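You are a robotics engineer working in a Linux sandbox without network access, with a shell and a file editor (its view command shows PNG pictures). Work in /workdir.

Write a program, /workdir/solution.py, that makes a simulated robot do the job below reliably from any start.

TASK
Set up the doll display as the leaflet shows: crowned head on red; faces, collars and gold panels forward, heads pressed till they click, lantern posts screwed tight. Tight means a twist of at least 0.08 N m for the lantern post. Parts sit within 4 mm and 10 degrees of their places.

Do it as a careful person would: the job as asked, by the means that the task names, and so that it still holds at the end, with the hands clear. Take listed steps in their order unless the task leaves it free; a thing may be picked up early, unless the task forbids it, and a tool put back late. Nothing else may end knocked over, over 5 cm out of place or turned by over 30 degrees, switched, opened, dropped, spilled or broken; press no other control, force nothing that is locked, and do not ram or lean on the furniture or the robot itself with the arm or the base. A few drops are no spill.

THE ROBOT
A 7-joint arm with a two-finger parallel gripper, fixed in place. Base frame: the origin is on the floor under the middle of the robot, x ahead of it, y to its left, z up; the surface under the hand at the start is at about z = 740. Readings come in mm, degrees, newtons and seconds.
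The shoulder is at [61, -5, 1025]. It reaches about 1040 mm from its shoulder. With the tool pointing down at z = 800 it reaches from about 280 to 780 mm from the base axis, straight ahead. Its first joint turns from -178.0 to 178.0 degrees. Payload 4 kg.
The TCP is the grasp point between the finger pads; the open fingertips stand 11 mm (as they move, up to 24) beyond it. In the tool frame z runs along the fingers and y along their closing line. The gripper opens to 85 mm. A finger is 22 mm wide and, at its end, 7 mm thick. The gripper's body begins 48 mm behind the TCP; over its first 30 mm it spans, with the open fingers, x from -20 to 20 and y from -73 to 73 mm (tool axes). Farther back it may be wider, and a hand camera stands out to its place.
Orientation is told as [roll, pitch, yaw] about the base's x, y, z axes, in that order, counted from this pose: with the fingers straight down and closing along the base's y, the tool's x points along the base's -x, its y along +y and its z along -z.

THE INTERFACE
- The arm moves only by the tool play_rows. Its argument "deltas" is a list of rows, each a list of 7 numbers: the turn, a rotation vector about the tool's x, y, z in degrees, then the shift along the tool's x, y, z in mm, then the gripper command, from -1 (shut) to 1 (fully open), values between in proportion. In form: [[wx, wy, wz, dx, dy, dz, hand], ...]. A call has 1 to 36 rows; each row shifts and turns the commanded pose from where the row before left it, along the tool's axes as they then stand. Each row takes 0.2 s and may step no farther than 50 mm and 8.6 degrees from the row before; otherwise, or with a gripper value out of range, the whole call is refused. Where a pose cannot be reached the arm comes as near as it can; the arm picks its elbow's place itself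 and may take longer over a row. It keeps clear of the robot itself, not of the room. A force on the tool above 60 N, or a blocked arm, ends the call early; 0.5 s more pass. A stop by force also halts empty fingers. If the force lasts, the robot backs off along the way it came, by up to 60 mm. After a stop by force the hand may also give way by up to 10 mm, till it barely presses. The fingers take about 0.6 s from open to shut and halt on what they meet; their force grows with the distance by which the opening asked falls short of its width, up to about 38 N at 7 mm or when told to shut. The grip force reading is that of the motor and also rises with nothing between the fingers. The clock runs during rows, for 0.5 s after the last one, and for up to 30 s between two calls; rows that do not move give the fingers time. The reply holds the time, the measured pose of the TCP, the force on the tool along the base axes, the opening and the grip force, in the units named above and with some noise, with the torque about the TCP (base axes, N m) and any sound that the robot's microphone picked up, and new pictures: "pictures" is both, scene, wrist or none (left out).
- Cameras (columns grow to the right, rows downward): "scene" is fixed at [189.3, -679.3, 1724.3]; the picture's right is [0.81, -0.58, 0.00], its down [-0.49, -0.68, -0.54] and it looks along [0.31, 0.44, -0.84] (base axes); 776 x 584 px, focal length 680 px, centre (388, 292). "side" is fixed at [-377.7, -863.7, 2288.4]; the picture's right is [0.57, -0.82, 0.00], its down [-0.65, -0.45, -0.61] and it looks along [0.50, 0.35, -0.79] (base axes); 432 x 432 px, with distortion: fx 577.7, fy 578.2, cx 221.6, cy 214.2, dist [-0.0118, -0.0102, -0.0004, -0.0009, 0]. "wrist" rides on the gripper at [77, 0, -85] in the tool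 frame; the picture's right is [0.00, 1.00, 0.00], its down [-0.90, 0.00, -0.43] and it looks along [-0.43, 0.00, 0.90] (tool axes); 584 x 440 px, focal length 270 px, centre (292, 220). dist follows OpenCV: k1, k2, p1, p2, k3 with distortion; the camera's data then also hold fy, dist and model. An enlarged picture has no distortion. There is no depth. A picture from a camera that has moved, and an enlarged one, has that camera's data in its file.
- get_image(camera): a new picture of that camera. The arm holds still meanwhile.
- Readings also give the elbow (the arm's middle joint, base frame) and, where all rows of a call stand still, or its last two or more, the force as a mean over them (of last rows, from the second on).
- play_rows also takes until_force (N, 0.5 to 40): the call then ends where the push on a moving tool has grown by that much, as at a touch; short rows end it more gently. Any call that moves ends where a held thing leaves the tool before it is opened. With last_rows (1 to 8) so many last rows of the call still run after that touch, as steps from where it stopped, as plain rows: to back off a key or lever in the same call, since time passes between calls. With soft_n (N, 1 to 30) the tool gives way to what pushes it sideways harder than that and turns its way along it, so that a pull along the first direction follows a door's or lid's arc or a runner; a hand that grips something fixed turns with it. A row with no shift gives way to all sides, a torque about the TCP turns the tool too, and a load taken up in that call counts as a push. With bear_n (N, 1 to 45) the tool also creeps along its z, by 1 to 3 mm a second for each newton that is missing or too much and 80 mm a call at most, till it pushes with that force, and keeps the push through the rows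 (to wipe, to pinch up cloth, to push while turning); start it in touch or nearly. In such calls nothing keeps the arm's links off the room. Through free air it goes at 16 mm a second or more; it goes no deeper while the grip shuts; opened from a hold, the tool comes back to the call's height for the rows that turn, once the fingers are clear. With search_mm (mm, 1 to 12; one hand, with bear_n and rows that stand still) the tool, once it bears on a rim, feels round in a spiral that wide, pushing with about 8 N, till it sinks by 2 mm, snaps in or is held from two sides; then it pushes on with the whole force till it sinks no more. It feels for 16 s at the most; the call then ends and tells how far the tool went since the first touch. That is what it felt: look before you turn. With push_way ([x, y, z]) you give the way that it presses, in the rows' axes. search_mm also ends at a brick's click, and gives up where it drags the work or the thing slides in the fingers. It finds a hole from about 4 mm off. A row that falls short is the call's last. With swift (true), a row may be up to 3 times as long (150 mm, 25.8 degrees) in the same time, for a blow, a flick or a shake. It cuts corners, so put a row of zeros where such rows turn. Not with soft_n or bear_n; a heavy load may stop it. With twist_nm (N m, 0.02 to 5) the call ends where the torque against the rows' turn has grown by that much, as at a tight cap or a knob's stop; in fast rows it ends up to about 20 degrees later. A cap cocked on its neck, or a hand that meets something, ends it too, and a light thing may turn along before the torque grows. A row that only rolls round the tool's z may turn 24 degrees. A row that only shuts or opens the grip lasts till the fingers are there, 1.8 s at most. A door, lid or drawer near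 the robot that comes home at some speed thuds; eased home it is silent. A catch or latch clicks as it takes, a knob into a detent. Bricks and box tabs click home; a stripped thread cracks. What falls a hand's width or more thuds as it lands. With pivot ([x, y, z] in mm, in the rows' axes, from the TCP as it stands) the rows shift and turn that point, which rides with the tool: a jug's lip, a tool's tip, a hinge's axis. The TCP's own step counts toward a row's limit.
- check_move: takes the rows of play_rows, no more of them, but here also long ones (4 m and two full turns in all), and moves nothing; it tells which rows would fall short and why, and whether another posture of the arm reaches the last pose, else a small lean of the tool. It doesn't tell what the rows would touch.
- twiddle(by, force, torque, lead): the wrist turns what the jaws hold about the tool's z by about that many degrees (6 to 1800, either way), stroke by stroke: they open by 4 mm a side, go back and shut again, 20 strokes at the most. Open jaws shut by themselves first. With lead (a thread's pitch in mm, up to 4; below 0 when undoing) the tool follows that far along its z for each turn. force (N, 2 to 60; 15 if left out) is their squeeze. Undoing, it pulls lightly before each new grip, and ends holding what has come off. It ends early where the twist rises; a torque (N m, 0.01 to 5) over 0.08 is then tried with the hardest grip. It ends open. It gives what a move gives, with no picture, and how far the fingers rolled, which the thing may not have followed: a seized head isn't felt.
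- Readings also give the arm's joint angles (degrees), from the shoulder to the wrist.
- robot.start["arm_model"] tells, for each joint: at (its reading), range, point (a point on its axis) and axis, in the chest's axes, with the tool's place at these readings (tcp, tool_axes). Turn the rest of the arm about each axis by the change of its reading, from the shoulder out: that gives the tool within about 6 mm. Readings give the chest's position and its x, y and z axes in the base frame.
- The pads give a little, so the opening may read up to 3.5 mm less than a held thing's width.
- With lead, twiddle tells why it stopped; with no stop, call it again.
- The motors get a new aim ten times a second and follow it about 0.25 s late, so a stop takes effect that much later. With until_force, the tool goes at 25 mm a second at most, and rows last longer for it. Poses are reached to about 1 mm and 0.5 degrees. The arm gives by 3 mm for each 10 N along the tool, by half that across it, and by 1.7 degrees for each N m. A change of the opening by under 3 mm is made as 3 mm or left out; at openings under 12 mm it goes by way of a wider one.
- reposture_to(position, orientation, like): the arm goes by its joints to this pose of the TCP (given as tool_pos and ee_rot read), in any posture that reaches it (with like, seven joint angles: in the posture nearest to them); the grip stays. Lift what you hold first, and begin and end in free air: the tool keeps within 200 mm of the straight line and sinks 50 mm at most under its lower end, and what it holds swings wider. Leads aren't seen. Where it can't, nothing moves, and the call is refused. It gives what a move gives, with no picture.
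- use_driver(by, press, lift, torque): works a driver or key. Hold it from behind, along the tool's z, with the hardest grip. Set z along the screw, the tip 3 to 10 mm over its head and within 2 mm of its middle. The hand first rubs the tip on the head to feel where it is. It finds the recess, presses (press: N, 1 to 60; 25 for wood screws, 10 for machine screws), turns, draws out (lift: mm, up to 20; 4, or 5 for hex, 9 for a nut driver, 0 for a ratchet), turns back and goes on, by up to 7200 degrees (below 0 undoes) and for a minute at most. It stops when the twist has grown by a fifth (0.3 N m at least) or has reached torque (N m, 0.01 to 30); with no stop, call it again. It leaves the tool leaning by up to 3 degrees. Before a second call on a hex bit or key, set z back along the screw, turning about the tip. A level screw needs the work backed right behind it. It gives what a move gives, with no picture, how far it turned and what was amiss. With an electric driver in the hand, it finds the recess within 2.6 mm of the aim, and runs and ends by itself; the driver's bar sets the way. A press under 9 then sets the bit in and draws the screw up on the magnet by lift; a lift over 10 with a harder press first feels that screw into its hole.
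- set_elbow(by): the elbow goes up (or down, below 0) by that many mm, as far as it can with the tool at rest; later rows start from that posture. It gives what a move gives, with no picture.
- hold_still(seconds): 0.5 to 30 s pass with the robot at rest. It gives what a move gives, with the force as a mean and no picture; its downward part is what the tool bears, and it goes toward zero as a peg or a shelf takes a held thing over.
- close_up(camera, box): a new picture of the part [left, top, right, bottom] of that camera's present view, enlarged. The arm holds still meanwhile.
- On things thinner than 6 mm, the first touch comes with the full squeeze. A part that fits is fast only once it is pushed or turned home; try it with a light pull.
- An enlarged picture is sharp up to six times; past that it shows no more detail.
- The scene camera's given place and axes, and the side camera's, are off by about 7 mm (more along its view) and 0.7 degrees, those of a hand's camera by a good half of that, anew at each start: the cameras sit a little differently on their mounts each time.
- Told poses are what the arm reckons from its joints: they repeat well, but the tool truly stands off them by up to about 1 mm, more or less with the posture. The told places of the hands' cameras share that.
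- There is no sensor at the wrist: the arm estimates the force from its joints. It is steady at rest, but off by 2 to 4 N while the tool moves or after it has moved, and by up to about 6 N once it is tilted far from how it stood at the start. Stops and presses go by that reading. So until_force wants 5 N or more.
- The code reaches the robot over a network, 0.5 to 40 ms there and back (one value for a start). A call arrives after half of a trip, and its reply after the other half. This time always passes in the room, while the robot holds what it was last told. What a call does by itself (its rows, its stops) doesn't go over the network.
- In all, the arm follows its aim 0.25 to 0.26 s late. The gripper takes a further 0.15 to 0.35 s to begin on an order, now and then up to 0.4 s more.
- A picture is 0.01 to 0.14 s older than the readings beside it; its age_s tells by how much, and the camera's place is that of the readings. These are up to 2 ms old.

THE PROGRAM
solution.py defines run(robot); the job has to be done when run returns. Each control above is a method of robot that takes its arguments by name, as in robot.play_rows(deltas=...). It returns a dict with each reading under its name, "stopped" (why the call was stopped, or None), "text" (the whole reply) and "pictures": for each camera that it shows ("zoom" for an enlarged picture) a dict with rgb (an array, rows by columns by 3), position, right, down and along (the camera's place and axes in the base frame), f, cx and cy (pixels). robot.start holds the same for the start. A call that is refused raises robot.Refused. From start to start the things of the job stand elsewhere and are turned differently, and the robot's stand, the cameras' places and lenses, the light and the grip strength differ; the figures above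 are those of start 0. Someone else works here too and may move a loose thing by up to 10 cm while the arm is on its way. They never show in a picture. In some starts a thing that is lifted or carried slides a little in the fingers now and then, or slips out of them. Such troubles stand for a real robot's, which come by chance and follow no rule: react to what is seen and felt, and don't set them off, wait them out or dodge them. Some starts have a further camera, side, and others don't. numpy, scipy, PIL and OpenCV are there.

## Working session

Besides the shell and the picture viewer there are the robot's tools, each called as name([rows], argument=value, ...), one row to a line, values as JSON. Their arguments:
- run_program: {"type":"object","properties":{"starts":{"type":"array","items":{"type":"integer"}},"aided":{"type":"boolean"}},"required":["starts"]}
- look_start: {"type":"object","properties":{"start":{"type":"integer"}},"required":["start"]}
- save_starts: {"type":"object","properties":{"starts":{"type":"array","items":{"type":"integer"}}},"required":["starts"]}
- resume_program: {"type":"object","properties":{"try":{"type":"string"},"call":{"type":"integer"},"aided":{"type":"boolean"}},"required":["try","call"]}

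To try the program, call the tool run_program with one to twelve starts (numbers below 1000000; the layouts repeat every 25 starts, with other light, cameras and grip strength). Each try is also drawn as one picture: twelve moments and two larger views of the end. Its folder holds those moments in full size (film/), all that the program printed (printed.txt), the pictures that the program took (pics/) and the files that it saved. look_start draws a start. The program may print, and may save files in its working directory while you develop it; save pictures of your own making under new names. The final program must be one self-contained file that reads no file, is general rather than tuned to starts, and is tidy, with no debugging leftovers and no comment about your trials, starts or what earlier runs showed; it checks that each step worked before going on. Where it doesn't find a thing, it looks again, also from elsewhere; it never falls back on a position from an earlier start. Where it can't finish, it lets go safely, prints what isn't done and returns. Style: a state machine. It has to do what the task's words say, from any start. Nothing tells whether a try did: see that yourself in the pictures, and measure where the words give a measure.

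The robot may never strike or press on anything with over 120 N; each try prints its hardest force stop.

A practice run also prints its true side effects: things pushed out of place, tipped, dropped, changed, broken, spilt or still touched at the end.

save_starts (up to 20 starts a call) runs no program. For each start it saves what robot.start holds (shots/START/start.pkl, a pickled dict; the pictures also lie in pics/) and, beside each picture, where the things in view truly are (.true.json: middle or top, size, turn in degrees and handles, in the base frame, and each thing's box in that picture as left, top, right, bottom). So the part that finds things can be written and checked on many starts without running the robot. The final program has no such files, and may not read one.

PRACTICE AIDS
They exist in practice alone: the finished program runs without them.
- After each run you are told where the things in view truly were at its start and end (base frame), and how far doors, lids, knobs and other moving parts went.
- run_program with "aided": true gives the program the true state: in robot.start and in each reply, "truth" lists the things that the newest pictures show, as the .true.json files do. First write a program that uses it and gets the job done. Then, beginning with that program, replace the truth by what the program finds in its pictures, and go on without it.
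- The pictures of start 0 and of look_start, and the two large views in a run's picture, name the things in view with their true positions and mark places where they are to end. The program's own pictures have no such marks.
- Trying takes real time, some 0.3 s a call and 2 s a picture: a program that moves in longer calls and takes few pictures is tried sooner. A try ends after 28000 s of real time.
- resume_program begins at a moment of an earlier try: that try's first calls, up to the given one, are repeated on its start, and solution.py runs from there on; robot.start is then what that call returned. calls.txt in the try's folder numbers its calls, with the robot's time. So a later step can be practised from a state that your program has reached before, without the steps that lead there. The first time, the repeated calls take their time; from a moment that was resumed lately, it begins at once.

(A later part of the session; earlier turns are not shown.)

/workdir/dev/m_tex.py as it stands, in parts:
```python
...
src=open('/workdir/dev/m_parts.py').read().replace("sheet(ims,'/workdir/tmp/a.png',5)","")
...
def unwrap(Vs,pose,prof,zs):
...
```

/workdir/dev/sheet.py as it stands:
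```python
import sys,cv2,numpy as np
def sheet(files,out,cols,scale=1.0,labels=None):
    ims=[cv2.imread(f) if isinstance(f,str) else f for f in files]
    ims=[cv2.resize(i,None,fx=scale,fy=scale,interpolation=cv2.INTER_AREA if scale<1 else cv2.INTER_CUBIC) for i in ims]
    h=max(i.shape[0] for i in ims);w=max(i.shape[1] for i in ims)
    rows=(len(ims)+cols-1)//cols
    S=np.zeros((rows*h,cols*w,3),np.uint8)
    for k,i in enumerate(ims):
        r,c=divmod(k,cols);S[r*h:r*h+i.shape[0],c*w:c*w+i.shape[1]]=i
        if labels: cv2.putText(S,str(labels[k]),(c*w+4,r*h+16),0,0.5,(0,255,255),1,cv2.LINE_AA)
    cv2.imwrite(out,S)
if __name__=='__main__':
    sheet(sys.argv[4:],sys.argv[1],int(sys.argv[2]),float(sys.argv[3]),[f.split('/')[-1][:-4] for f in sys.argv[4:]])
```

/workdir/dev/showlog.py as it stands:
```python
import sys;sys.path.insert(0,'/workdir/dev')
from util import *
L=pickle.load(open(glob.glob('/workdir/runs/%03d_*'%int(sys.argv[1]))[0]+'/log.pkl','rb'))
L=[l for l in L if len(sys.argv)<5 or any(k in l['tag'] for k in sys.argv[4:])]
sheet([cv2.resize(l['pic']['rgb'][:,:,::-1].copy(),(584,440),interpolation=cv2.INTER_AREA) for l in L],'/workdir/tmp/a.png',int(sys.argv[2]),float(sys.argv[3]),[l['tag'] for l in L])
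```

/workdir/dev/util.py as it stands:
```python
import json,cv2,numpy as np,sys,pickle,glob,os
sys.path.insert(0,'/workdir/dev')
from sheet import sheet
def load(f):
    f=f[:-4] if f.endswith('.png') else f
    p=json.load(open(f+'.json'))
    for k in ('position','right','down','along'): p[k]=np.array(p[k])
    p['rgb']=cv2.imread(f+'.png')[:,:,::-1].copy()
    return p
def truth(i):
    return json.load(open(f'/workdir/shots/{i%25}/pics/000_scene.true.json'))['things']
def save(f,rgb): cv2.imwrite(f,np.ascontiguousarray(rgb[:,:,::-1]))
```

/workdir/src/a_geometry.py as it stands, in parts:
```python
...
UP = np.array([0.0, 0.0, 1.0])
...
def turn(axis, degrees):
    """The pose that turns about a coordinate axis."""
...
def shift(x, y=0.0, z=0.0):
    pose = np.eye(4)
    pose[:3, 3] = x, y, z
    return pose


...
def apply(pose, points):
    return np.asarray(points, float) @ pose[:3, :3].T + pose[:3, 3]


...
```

```bash
cd /workdir
cat > dev/reach.py <<'EOF'
exec(open('/workdir/dev/meas.py').read())
S=np.array([60,0,1024.7])
for i in range(25):
    T=truth(i);p=[t for t in T if t['name']=='doll plinth'][0]
    st=pickle.load(open(f'shots/{i}/start.pkl','rb'))
    P=shift(*p['centre'][:2],764)@turn('z',p['yaw'])
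    out=[]
    def need(X,tdir,z):
        best=None
        for ph in sorted(range(-60,61,2),key=abs):
            w=np.r_[X[:2],z]+309.5*(np.cos(np.radians(ph))*UP+np.sin(np.radians(ph))*tdir)-S
            d=np.linalg.norm(w)
            if d<729: return ph
            best=d if best is None else min(best,d)
        return 'X%d'%best
    for x,y,a in ((-87.75,56.05,20),(0,72,0),(87.75,56.05,-20)):
        Q=P@shift(x,y)@turn('z',a);out.append((int(np.linalg.norm(Q[:2,3]-S[:2])),need(Q[:3,3],Q[:3,0],764+128-10+15)))
    pan=[]
    for t in T:
        if t['name']=='screen panel':
            Q=shift(*t['centre'])@turn('z',t['yaw']);pan.append((int(np.linalg.norm(Q[:2,3]-S[:2])),need(Q[:3,3],Q[:3,0],744+124-10+15)))
    print(i,p['centre'][:2],p['yaw'],out,'| rack',pan,'| studs',[int(np.linalg.norm(apply(P,[s*133,-8,0])[:2]-S[:2])) for s in(-1,1)],st['chest position'])
EOF
python3 dev/reach.py
```

```text
0 [561.0, -25.0] -93.0 [(564, 0), (573, 0), (564, 0)] | rack [(511, 0), (556, 0), (603, 0)] | studs [511, 510] [-0.1, 0.0, 1024.7]
1 [582.0, 120.0] -89.0 [(613, 0), (606, 0), (580, 0)] | rack [(713, 2), (747, 10), (783, 20)] | studs [570, 516] [-0.2, 0.0, 1024.9]
2 [595.0, 244.0] 179.0 [(649, 0), (560, 0), (484, 0)] | rack [(678, 0), (704, 0), (733, 6)] | studs [713, 475] [-0.0, -0.1, 1025.0]
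3 [412.0, 379.0] -44.0 [(581, 0), (589, 0), (578, 0)] | rack [(562, 0), (611, 0), (661, 0)] | studs [528, 523] [0.1, 0.1, 1024.7]
4 [605.0, 120.0] -90.0 [(635, 0), (628, 0), (601, 0)] | rack [(613, 0), (658, 0), (703, 0)] | studs [593, 537] [-0.2, -0.0, 1024.9]
5 [560.0, 82.0] -89.0 [(580, 0), (578, 0), (557, 0)] | rack [(554, 0), (598, 0), (642, 0)] | studs [534, 496] [-0.1, -0.1, 1024.7]
6 [695.0, 178.0] -168.0 [(746, 8), (658, 0), (570, 0)] | rack [(623, 0), (663, 0), (704, 0)] | studs [792, 527] [-0.1, 0.0, 1024.8]
7 [645.0, 107.0] -17.0 [(549, 0), (631, 0), (698, 0)] | rack [(629, 0), (669, 0), (709, 0)] | studs [475, 712] [-0.1, 0.2, 1024.9]
8 [484.0, 301.0] -45.0 [(568, 0), (591, 0), (594, 0)] | rack [(493, 0), (541, 0), (590, 0)] | studs [506, 550] [-0.1, 0.0, 1024.9]
9 [549.0, 46.0] -7.0 [(423, 0), (511, 0), (589, 0)] | rack [(679, 0), (723, 6), (768, 28)] | studs [360, 620] [-0.1, 0.1, 1025.0]
10 [555.0, 120.0] -90.0 [(588, 0), (579, 0), (551, 0)] | rack [(650, 0), (690, 0), (732, 8)] | studs [548, 487] [0.0, 0.0, 1024.9]
11 [605.0, -30.0] -90.0 [(603, 0), (617, 0), (612, 0)] | rack [(561, 0), (596, 0), (631, 0)] | studs [546, 561] [-0.1, 0.0, 1024.7]
12 [612.0, 32.0] -89.0 [(618, 0), (624, 0), (612, 0)] | rack [(487, 0), (532, 0), (578, 0)] | studs [566, 555] [-0.0, -0.0, 1024.6]
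13 [613.0, 33.0] -86.0 [(615, 0), (625, 0), (617, 0)] | rack [(604, 0), (645, 0), (687, 0)] | studs [560, 563] [0.0, 0.2, 1024.7]
14 [734.0, 67.0] 168.0 [(748, 8), (659, 0), (577, 0)] | rack [(610, 0), (657, 0), (705, 0)] | studs [807, 555] [-0.0, -0.0, 1024.9]
15 [719.0, -21.0] -156.0 [(762, 16), (693, 0), (611, 0)] | rack [(636, 0), (685, 0), (735, 'X752')] | studs [778, 538] [0.2, 0.1, 1024.7]
16 [596.0, 11.0] -91.0 [(601, 0), (608, 0), (595, 0)] | rack [(607, 0), (643, 0), (682, 0)] | studs [549, 539] [-0.0, 0.0, 1024.9]
17 [618.0, 72.0] -95.0 [(640, 0), (633, 0), (606, 0)] | rack [(610, 0), (650, 0), (690, 0)] | studs [597, 541] [-0.1, -0.1, 1024.9]
18 [665.0, -43.0] -88.0 [(659, 0), (678, 0), (676, 0)] | rack [(640, 0), (689, 0), (737, 30)] | studs [599, 626] [-0.1, 0.0, 1024.7]
19 [630.0, -210.0] -179.0 [(709, 2), (637, 0), (552, 0)] | rack [(427, 0), (477, 0), (527, 0)] | studs [730, 482] [0.0, 0.2, 1024.8]
20 [491.0, 375.0] -43.0 [(624, 0), (642, 0), (641, 0)] | rack [(565, 0), (611, 0), (658, 0)] | studs [565, 592] [0.1, 0.0, 1024.9]
21 [764.0, 40.0] -156.0 [(807, 26), (733, 6), (648, 0)] | rack [(533, 0), (580, 0), (629, 0)] | studs [828, 579] [-0.1, -0.0, 1024.8]
22 [424.0, 431.0] -43.0 [(630, 0), (636, 0), (622, 0)] | rack [(662, 0), (701, 0), (741, 10)] | studs [578, 565] [-0.0, -0.2, 1024.7]
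23 [598.0, 63.0] -91.0 [(614, 0), (613, 0), (593, 0)] | rack [(683, 0), (731, 22), (780, 'X770')] | studs [567, 532] [-0.1, -0.1, 1024.9]
24 [774.0, -9.0] 89.0 [(663, 0), (642, 0), (664, 0)] | rack [(581, 0), (626, 0), (671, 0)] | studs [733, 734] [0.0, -0.1, 1024.7]
```

```bash
cd /workdir; python3 dev/sheet.py tmp/a.png 5 0.52 $(for i in $(seq 0 24); do echo shots/$i/pics/000_scene.png; done)
```

```text
(no output)
```

View /workdir/tmp/a.png

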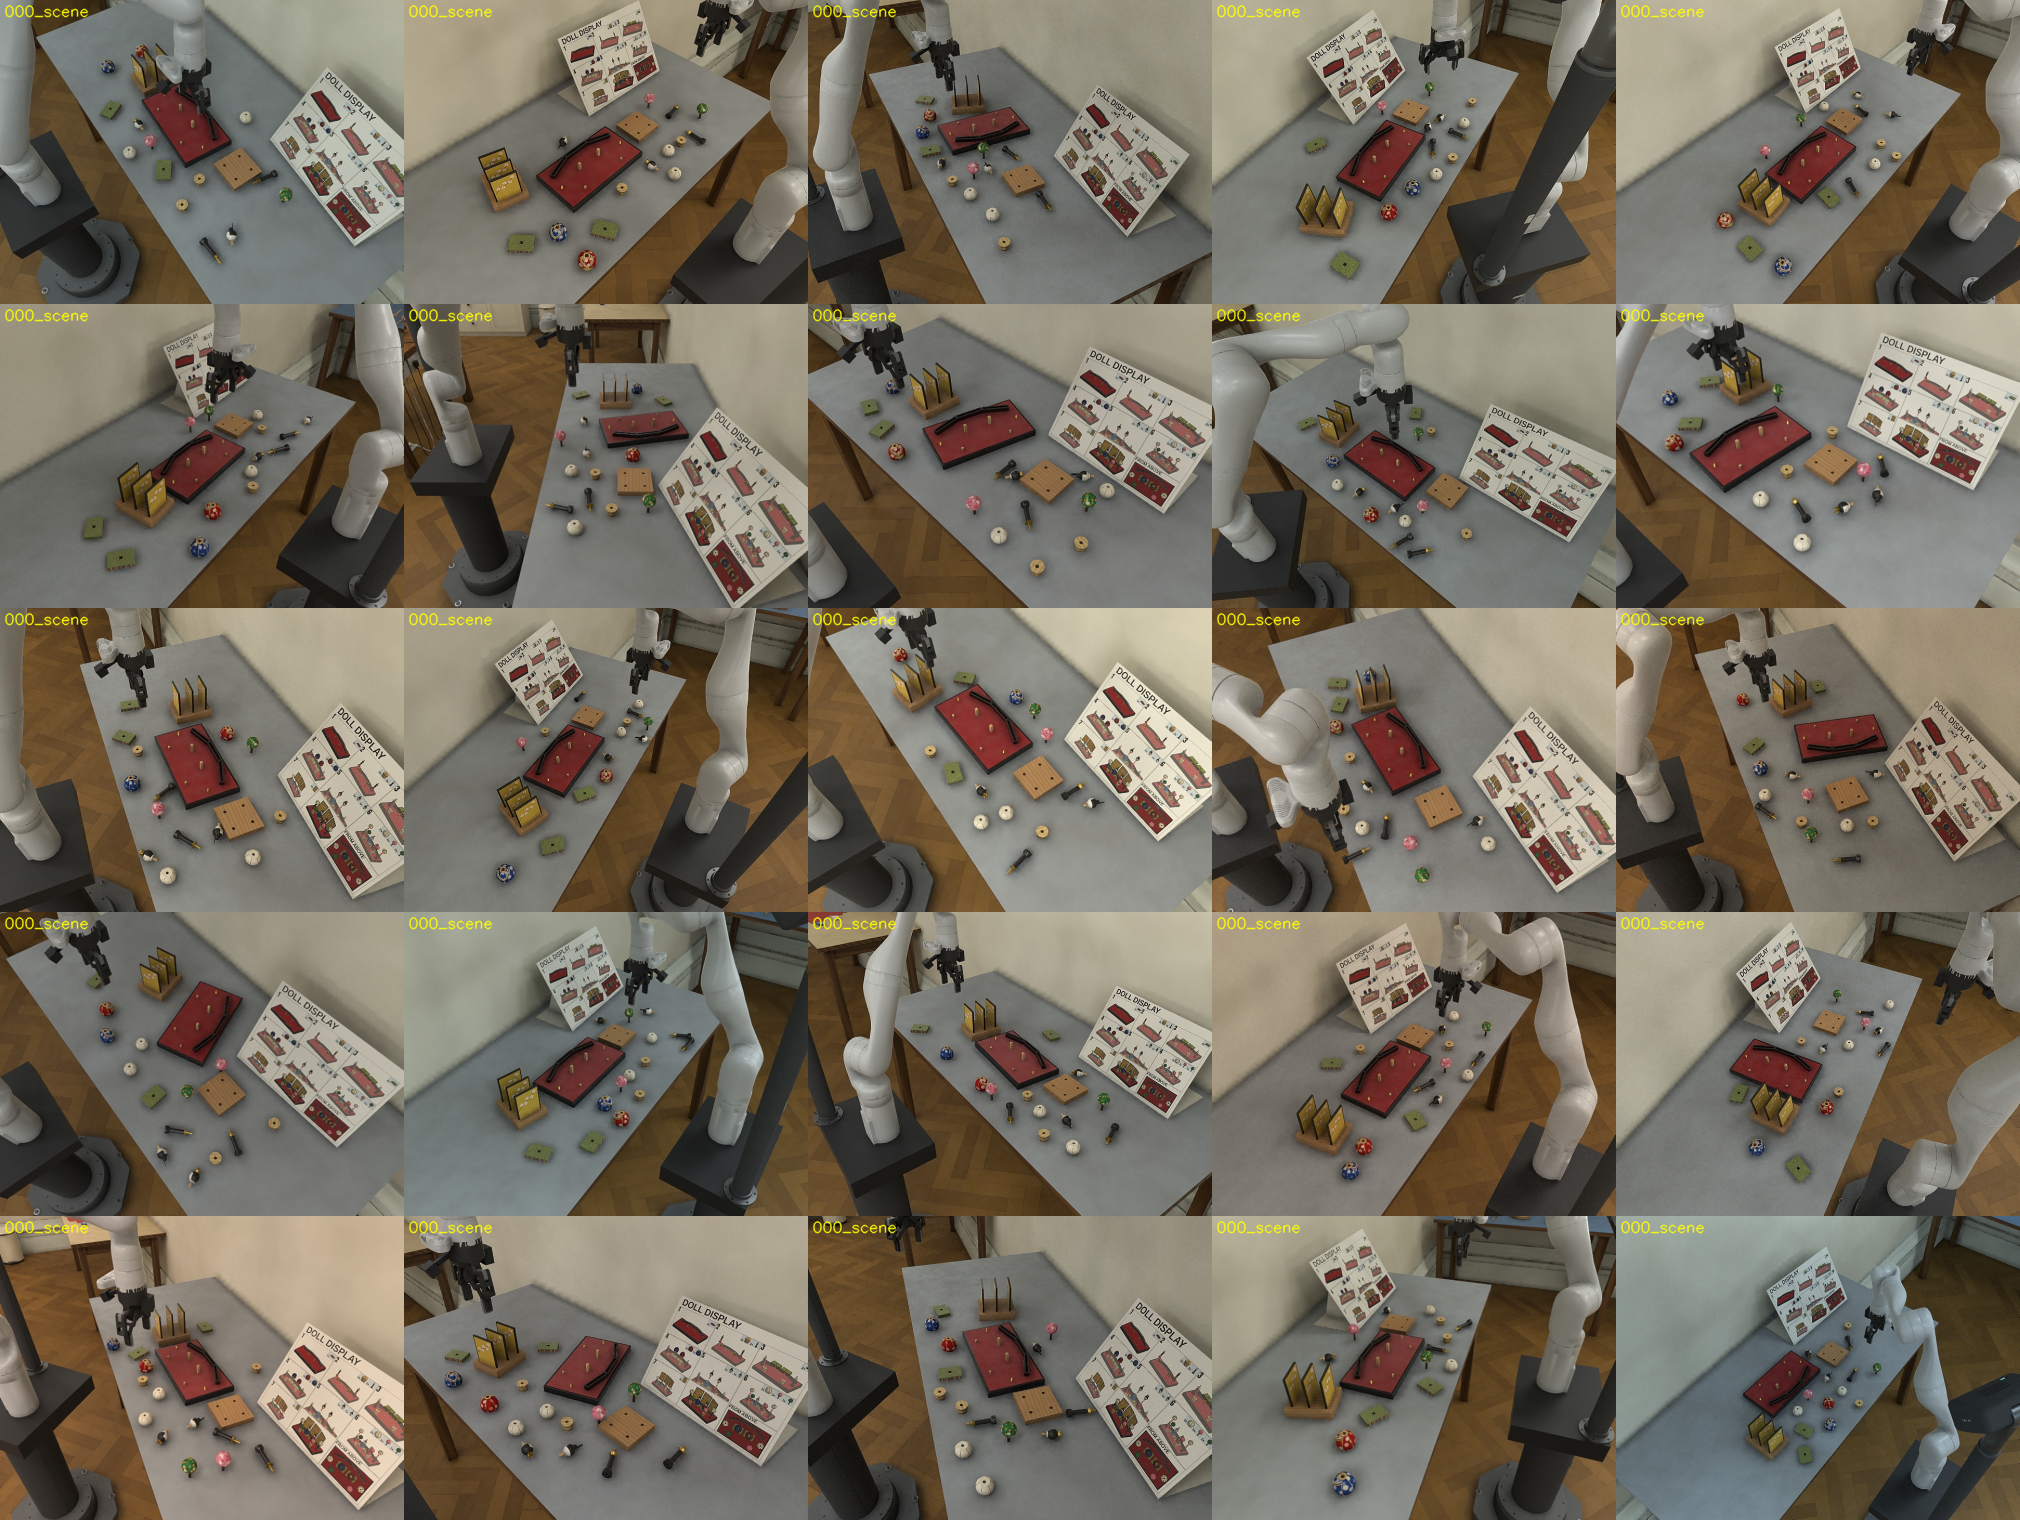

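```bash
cd /workdir; cat dev/m_tex.py | head -40; python3 dev/showlog.py 7 6 0.55 tub mat green crown cap post blue red rack
```

```text
import sys
sys.argv=['x']
src=open('/workdir/dev/m_parts.py').read().replace("sheet(ims,'/workdir/tmp/a.png',5)","")
exec(src)
def unwrap(Vs,pose,prof,zs):
    az=np.radians(np.arange(-180,180,0.5));A,Z=np.meshgrid(az,zs);r=prof(Z);dr=(prof(Z+.01)-prof(Z-.01))/.02
    X=np.stack([r*np.sin(A),-r*np.cos(A),Z],-1);N=unit(np.stack([np.sin(A),-np.cos(A),-dr],-1))
    out=np.zeros(X.shape);best=np.zeros(A.shape)
    for v in Vs:
        W=apply(pose,X);f=np.sum((N@pose[:3,:3].T)*unit(v.T[:3,3]-W),-1);u=v.proj(W).astype(np.float32)
        c=cv2.remap(v.rgb,u[...,0],u[...,1],cv2.INTER_LINEAR);m=f>best;out[m]=c[m];best[m]=f[m]
    im=out[:,:,::-1].astype(np.uint8).copy()
    for a in range(-180,180,30): cv2.line(im,((a+180)*2,0),((a+180)*2,6),(0,255,255));cv2.putText(im,str(a),((a+180)*2,16),0,0.35,(0,255,255))
    for z in range(0,45,5):
        j=int(np.argmin(abs(zs-z)));cv2.line(im,(0,j),(720,j),(0,160,0));cv2.putText(im,str(z),(0,j),0,0.35,(0,255,255))
    return im
out=[]
for n in ('crown','cap','blue'):
    w=[n];exec(src[src.index("if 'tub'"):].replace("w=sys.argv[1:]",""))
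    if n!='blue': out.append(unwrap(Vs,p,lambda z:np.sqrt(np.maximum(14.7**2-(z-15.8)**2,.01)),np.arange(30.4,1,-0.125)))
    else: out.append(unwrap(Vs,p,lambda z:25.9*np.sqrt(np.maximum(1-((z-14)/np.where(z>14,31,23))**2,.01)),np.arange(43,0,-0.16)))
    if n=='cap':
        v=Vs[-1]
        for nm,a,b in (('tail tip',(1012-584,336),(1686-1314,516-330)),('tail root',(947-584,293),(1622-1314,513-330))):
            v2=Vs[3];b=np.array(b)/0.75
            d1,d2=v.ray(*a),v2.ray(*b);t=np.linalg.lstsq(np.c_[d1,-d2],v2.T[:3,3]-v.T[:3,3],rcond=None)[0];print(nm,apply(inverse(p),v.T[:3,3]+t[0]*d1),apply(inverse(p),v2.T[:3,3]+t[1]*d2))
Vs=views(L7,'red')+views(L6,'body')[1:]
def make(r,hu,hl,c,h,tr,hw,hb): return Shape([Lathe([(0,0,'w')]+arc(r,hl,c,0,c,'p',5)[:-1]+arc(r,hu,c,c,hb,'p')+[(0,hb,'w')]),rod(tr,h-hb+1,'w',shift(0,0,hb-1))],[rectangle(hw,hw,shift(0,0,h))])
s,p=bundle(make,dict(r=26,hu=31,hl=23,c=14,h=43,tr=9.3,hw=8.6,hb=42.5),at(612,368,-112),Vs,reaches=R,pose_sig=(50,50,.3,1e-3,1e-3,5))
out.append(unwrap(Vs,p,lambda z:25.9*np.sqrt(np.maximum(1-((z-14)/np.where(z>14,31,23))**2,.01)),np.arange(43,0,-0.16)))
sheet(out,'/workdir/tmp/a.png',2,1.2)
```

View /workdir/tmp/a.png

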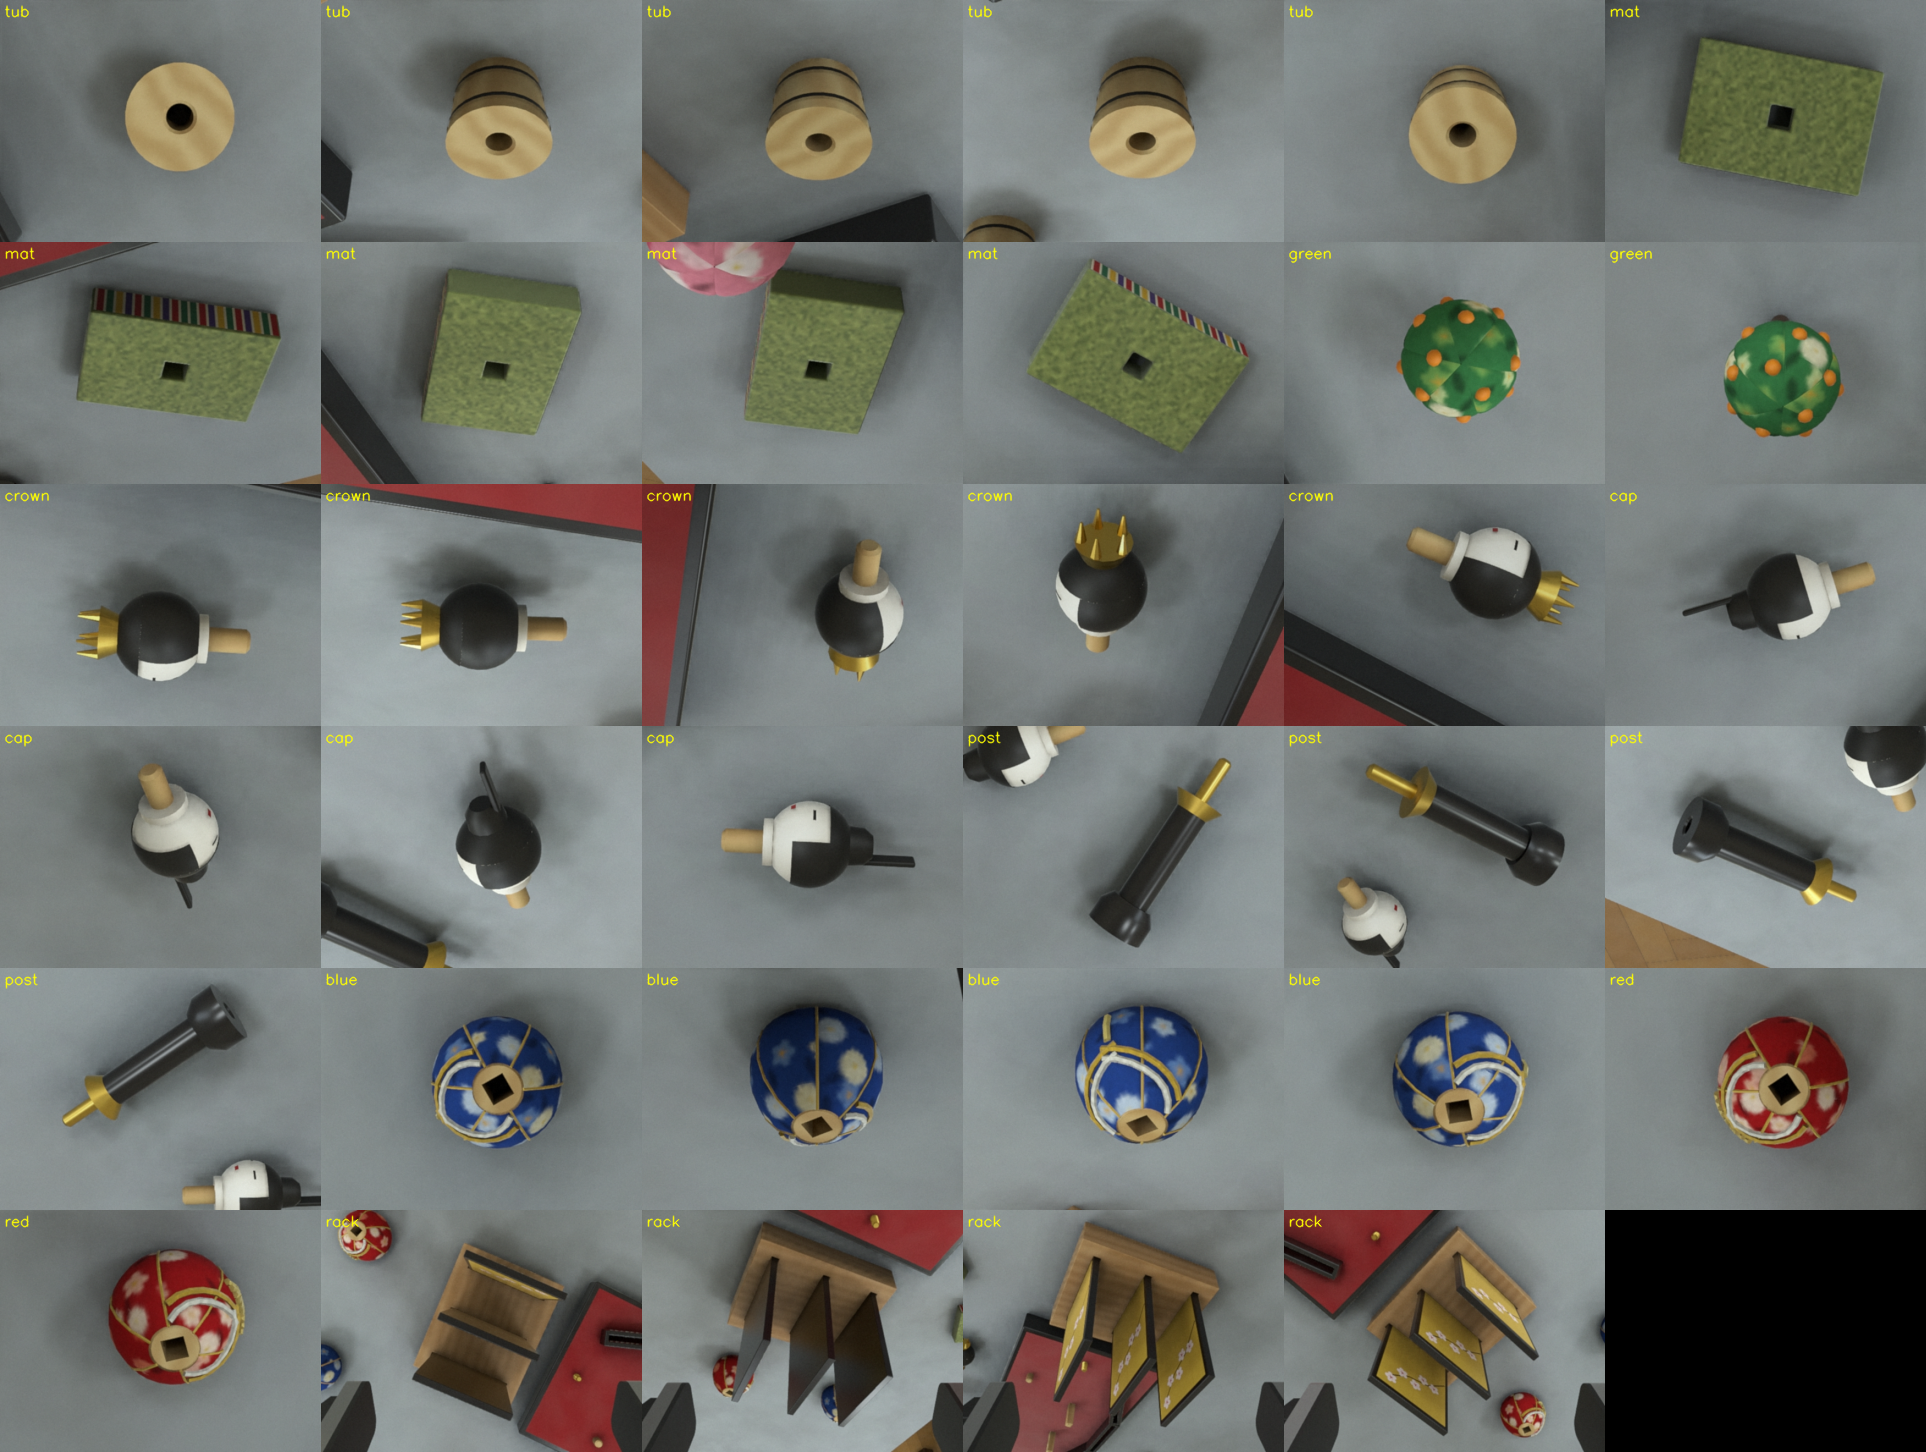

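```bash
cd /workdir; python3 - <<'EOF'
s=open('/workdir/dev/m_tex.py').read()
s=s.replace("sheet(out,'/workdir/tmp/a.png',2,1.2)","""w=['tub'];exec(src[src.index("if 'tub'"):].replace("w=sys.argv[1:]",""))
out.append(unwrap(Vs,p,lambda z:14+3*z/26,np.arange(26,0,-0.125)))
sheet(out,'/workdir/tmp/a.png',2,1.2)""")
open('/workdir/dev/m_tex.py','w').write(s)
EOF
python3 dev/m_tex.py | grep -i tail
```

```text
tail tip [-27.17 -34.53  32.06] [-27.68 -38.61  32.53]
tail root [-16.21 -26.54  20.02] [-16.24 -27.02  20.06]
tail tip [-1.37 -4.78 52.39] [-1.37 -4.78 52.37]
tail root [-0.57 -5.02 35.12] [-0.7  -4.98 36.28]
tail tip [  4.36 -12.44 136.7 ] [ 36.02 -31.64 121.61]
tail root [-1.94 -0.77 80.33] [ 14.42 -19.12  72.08]
```

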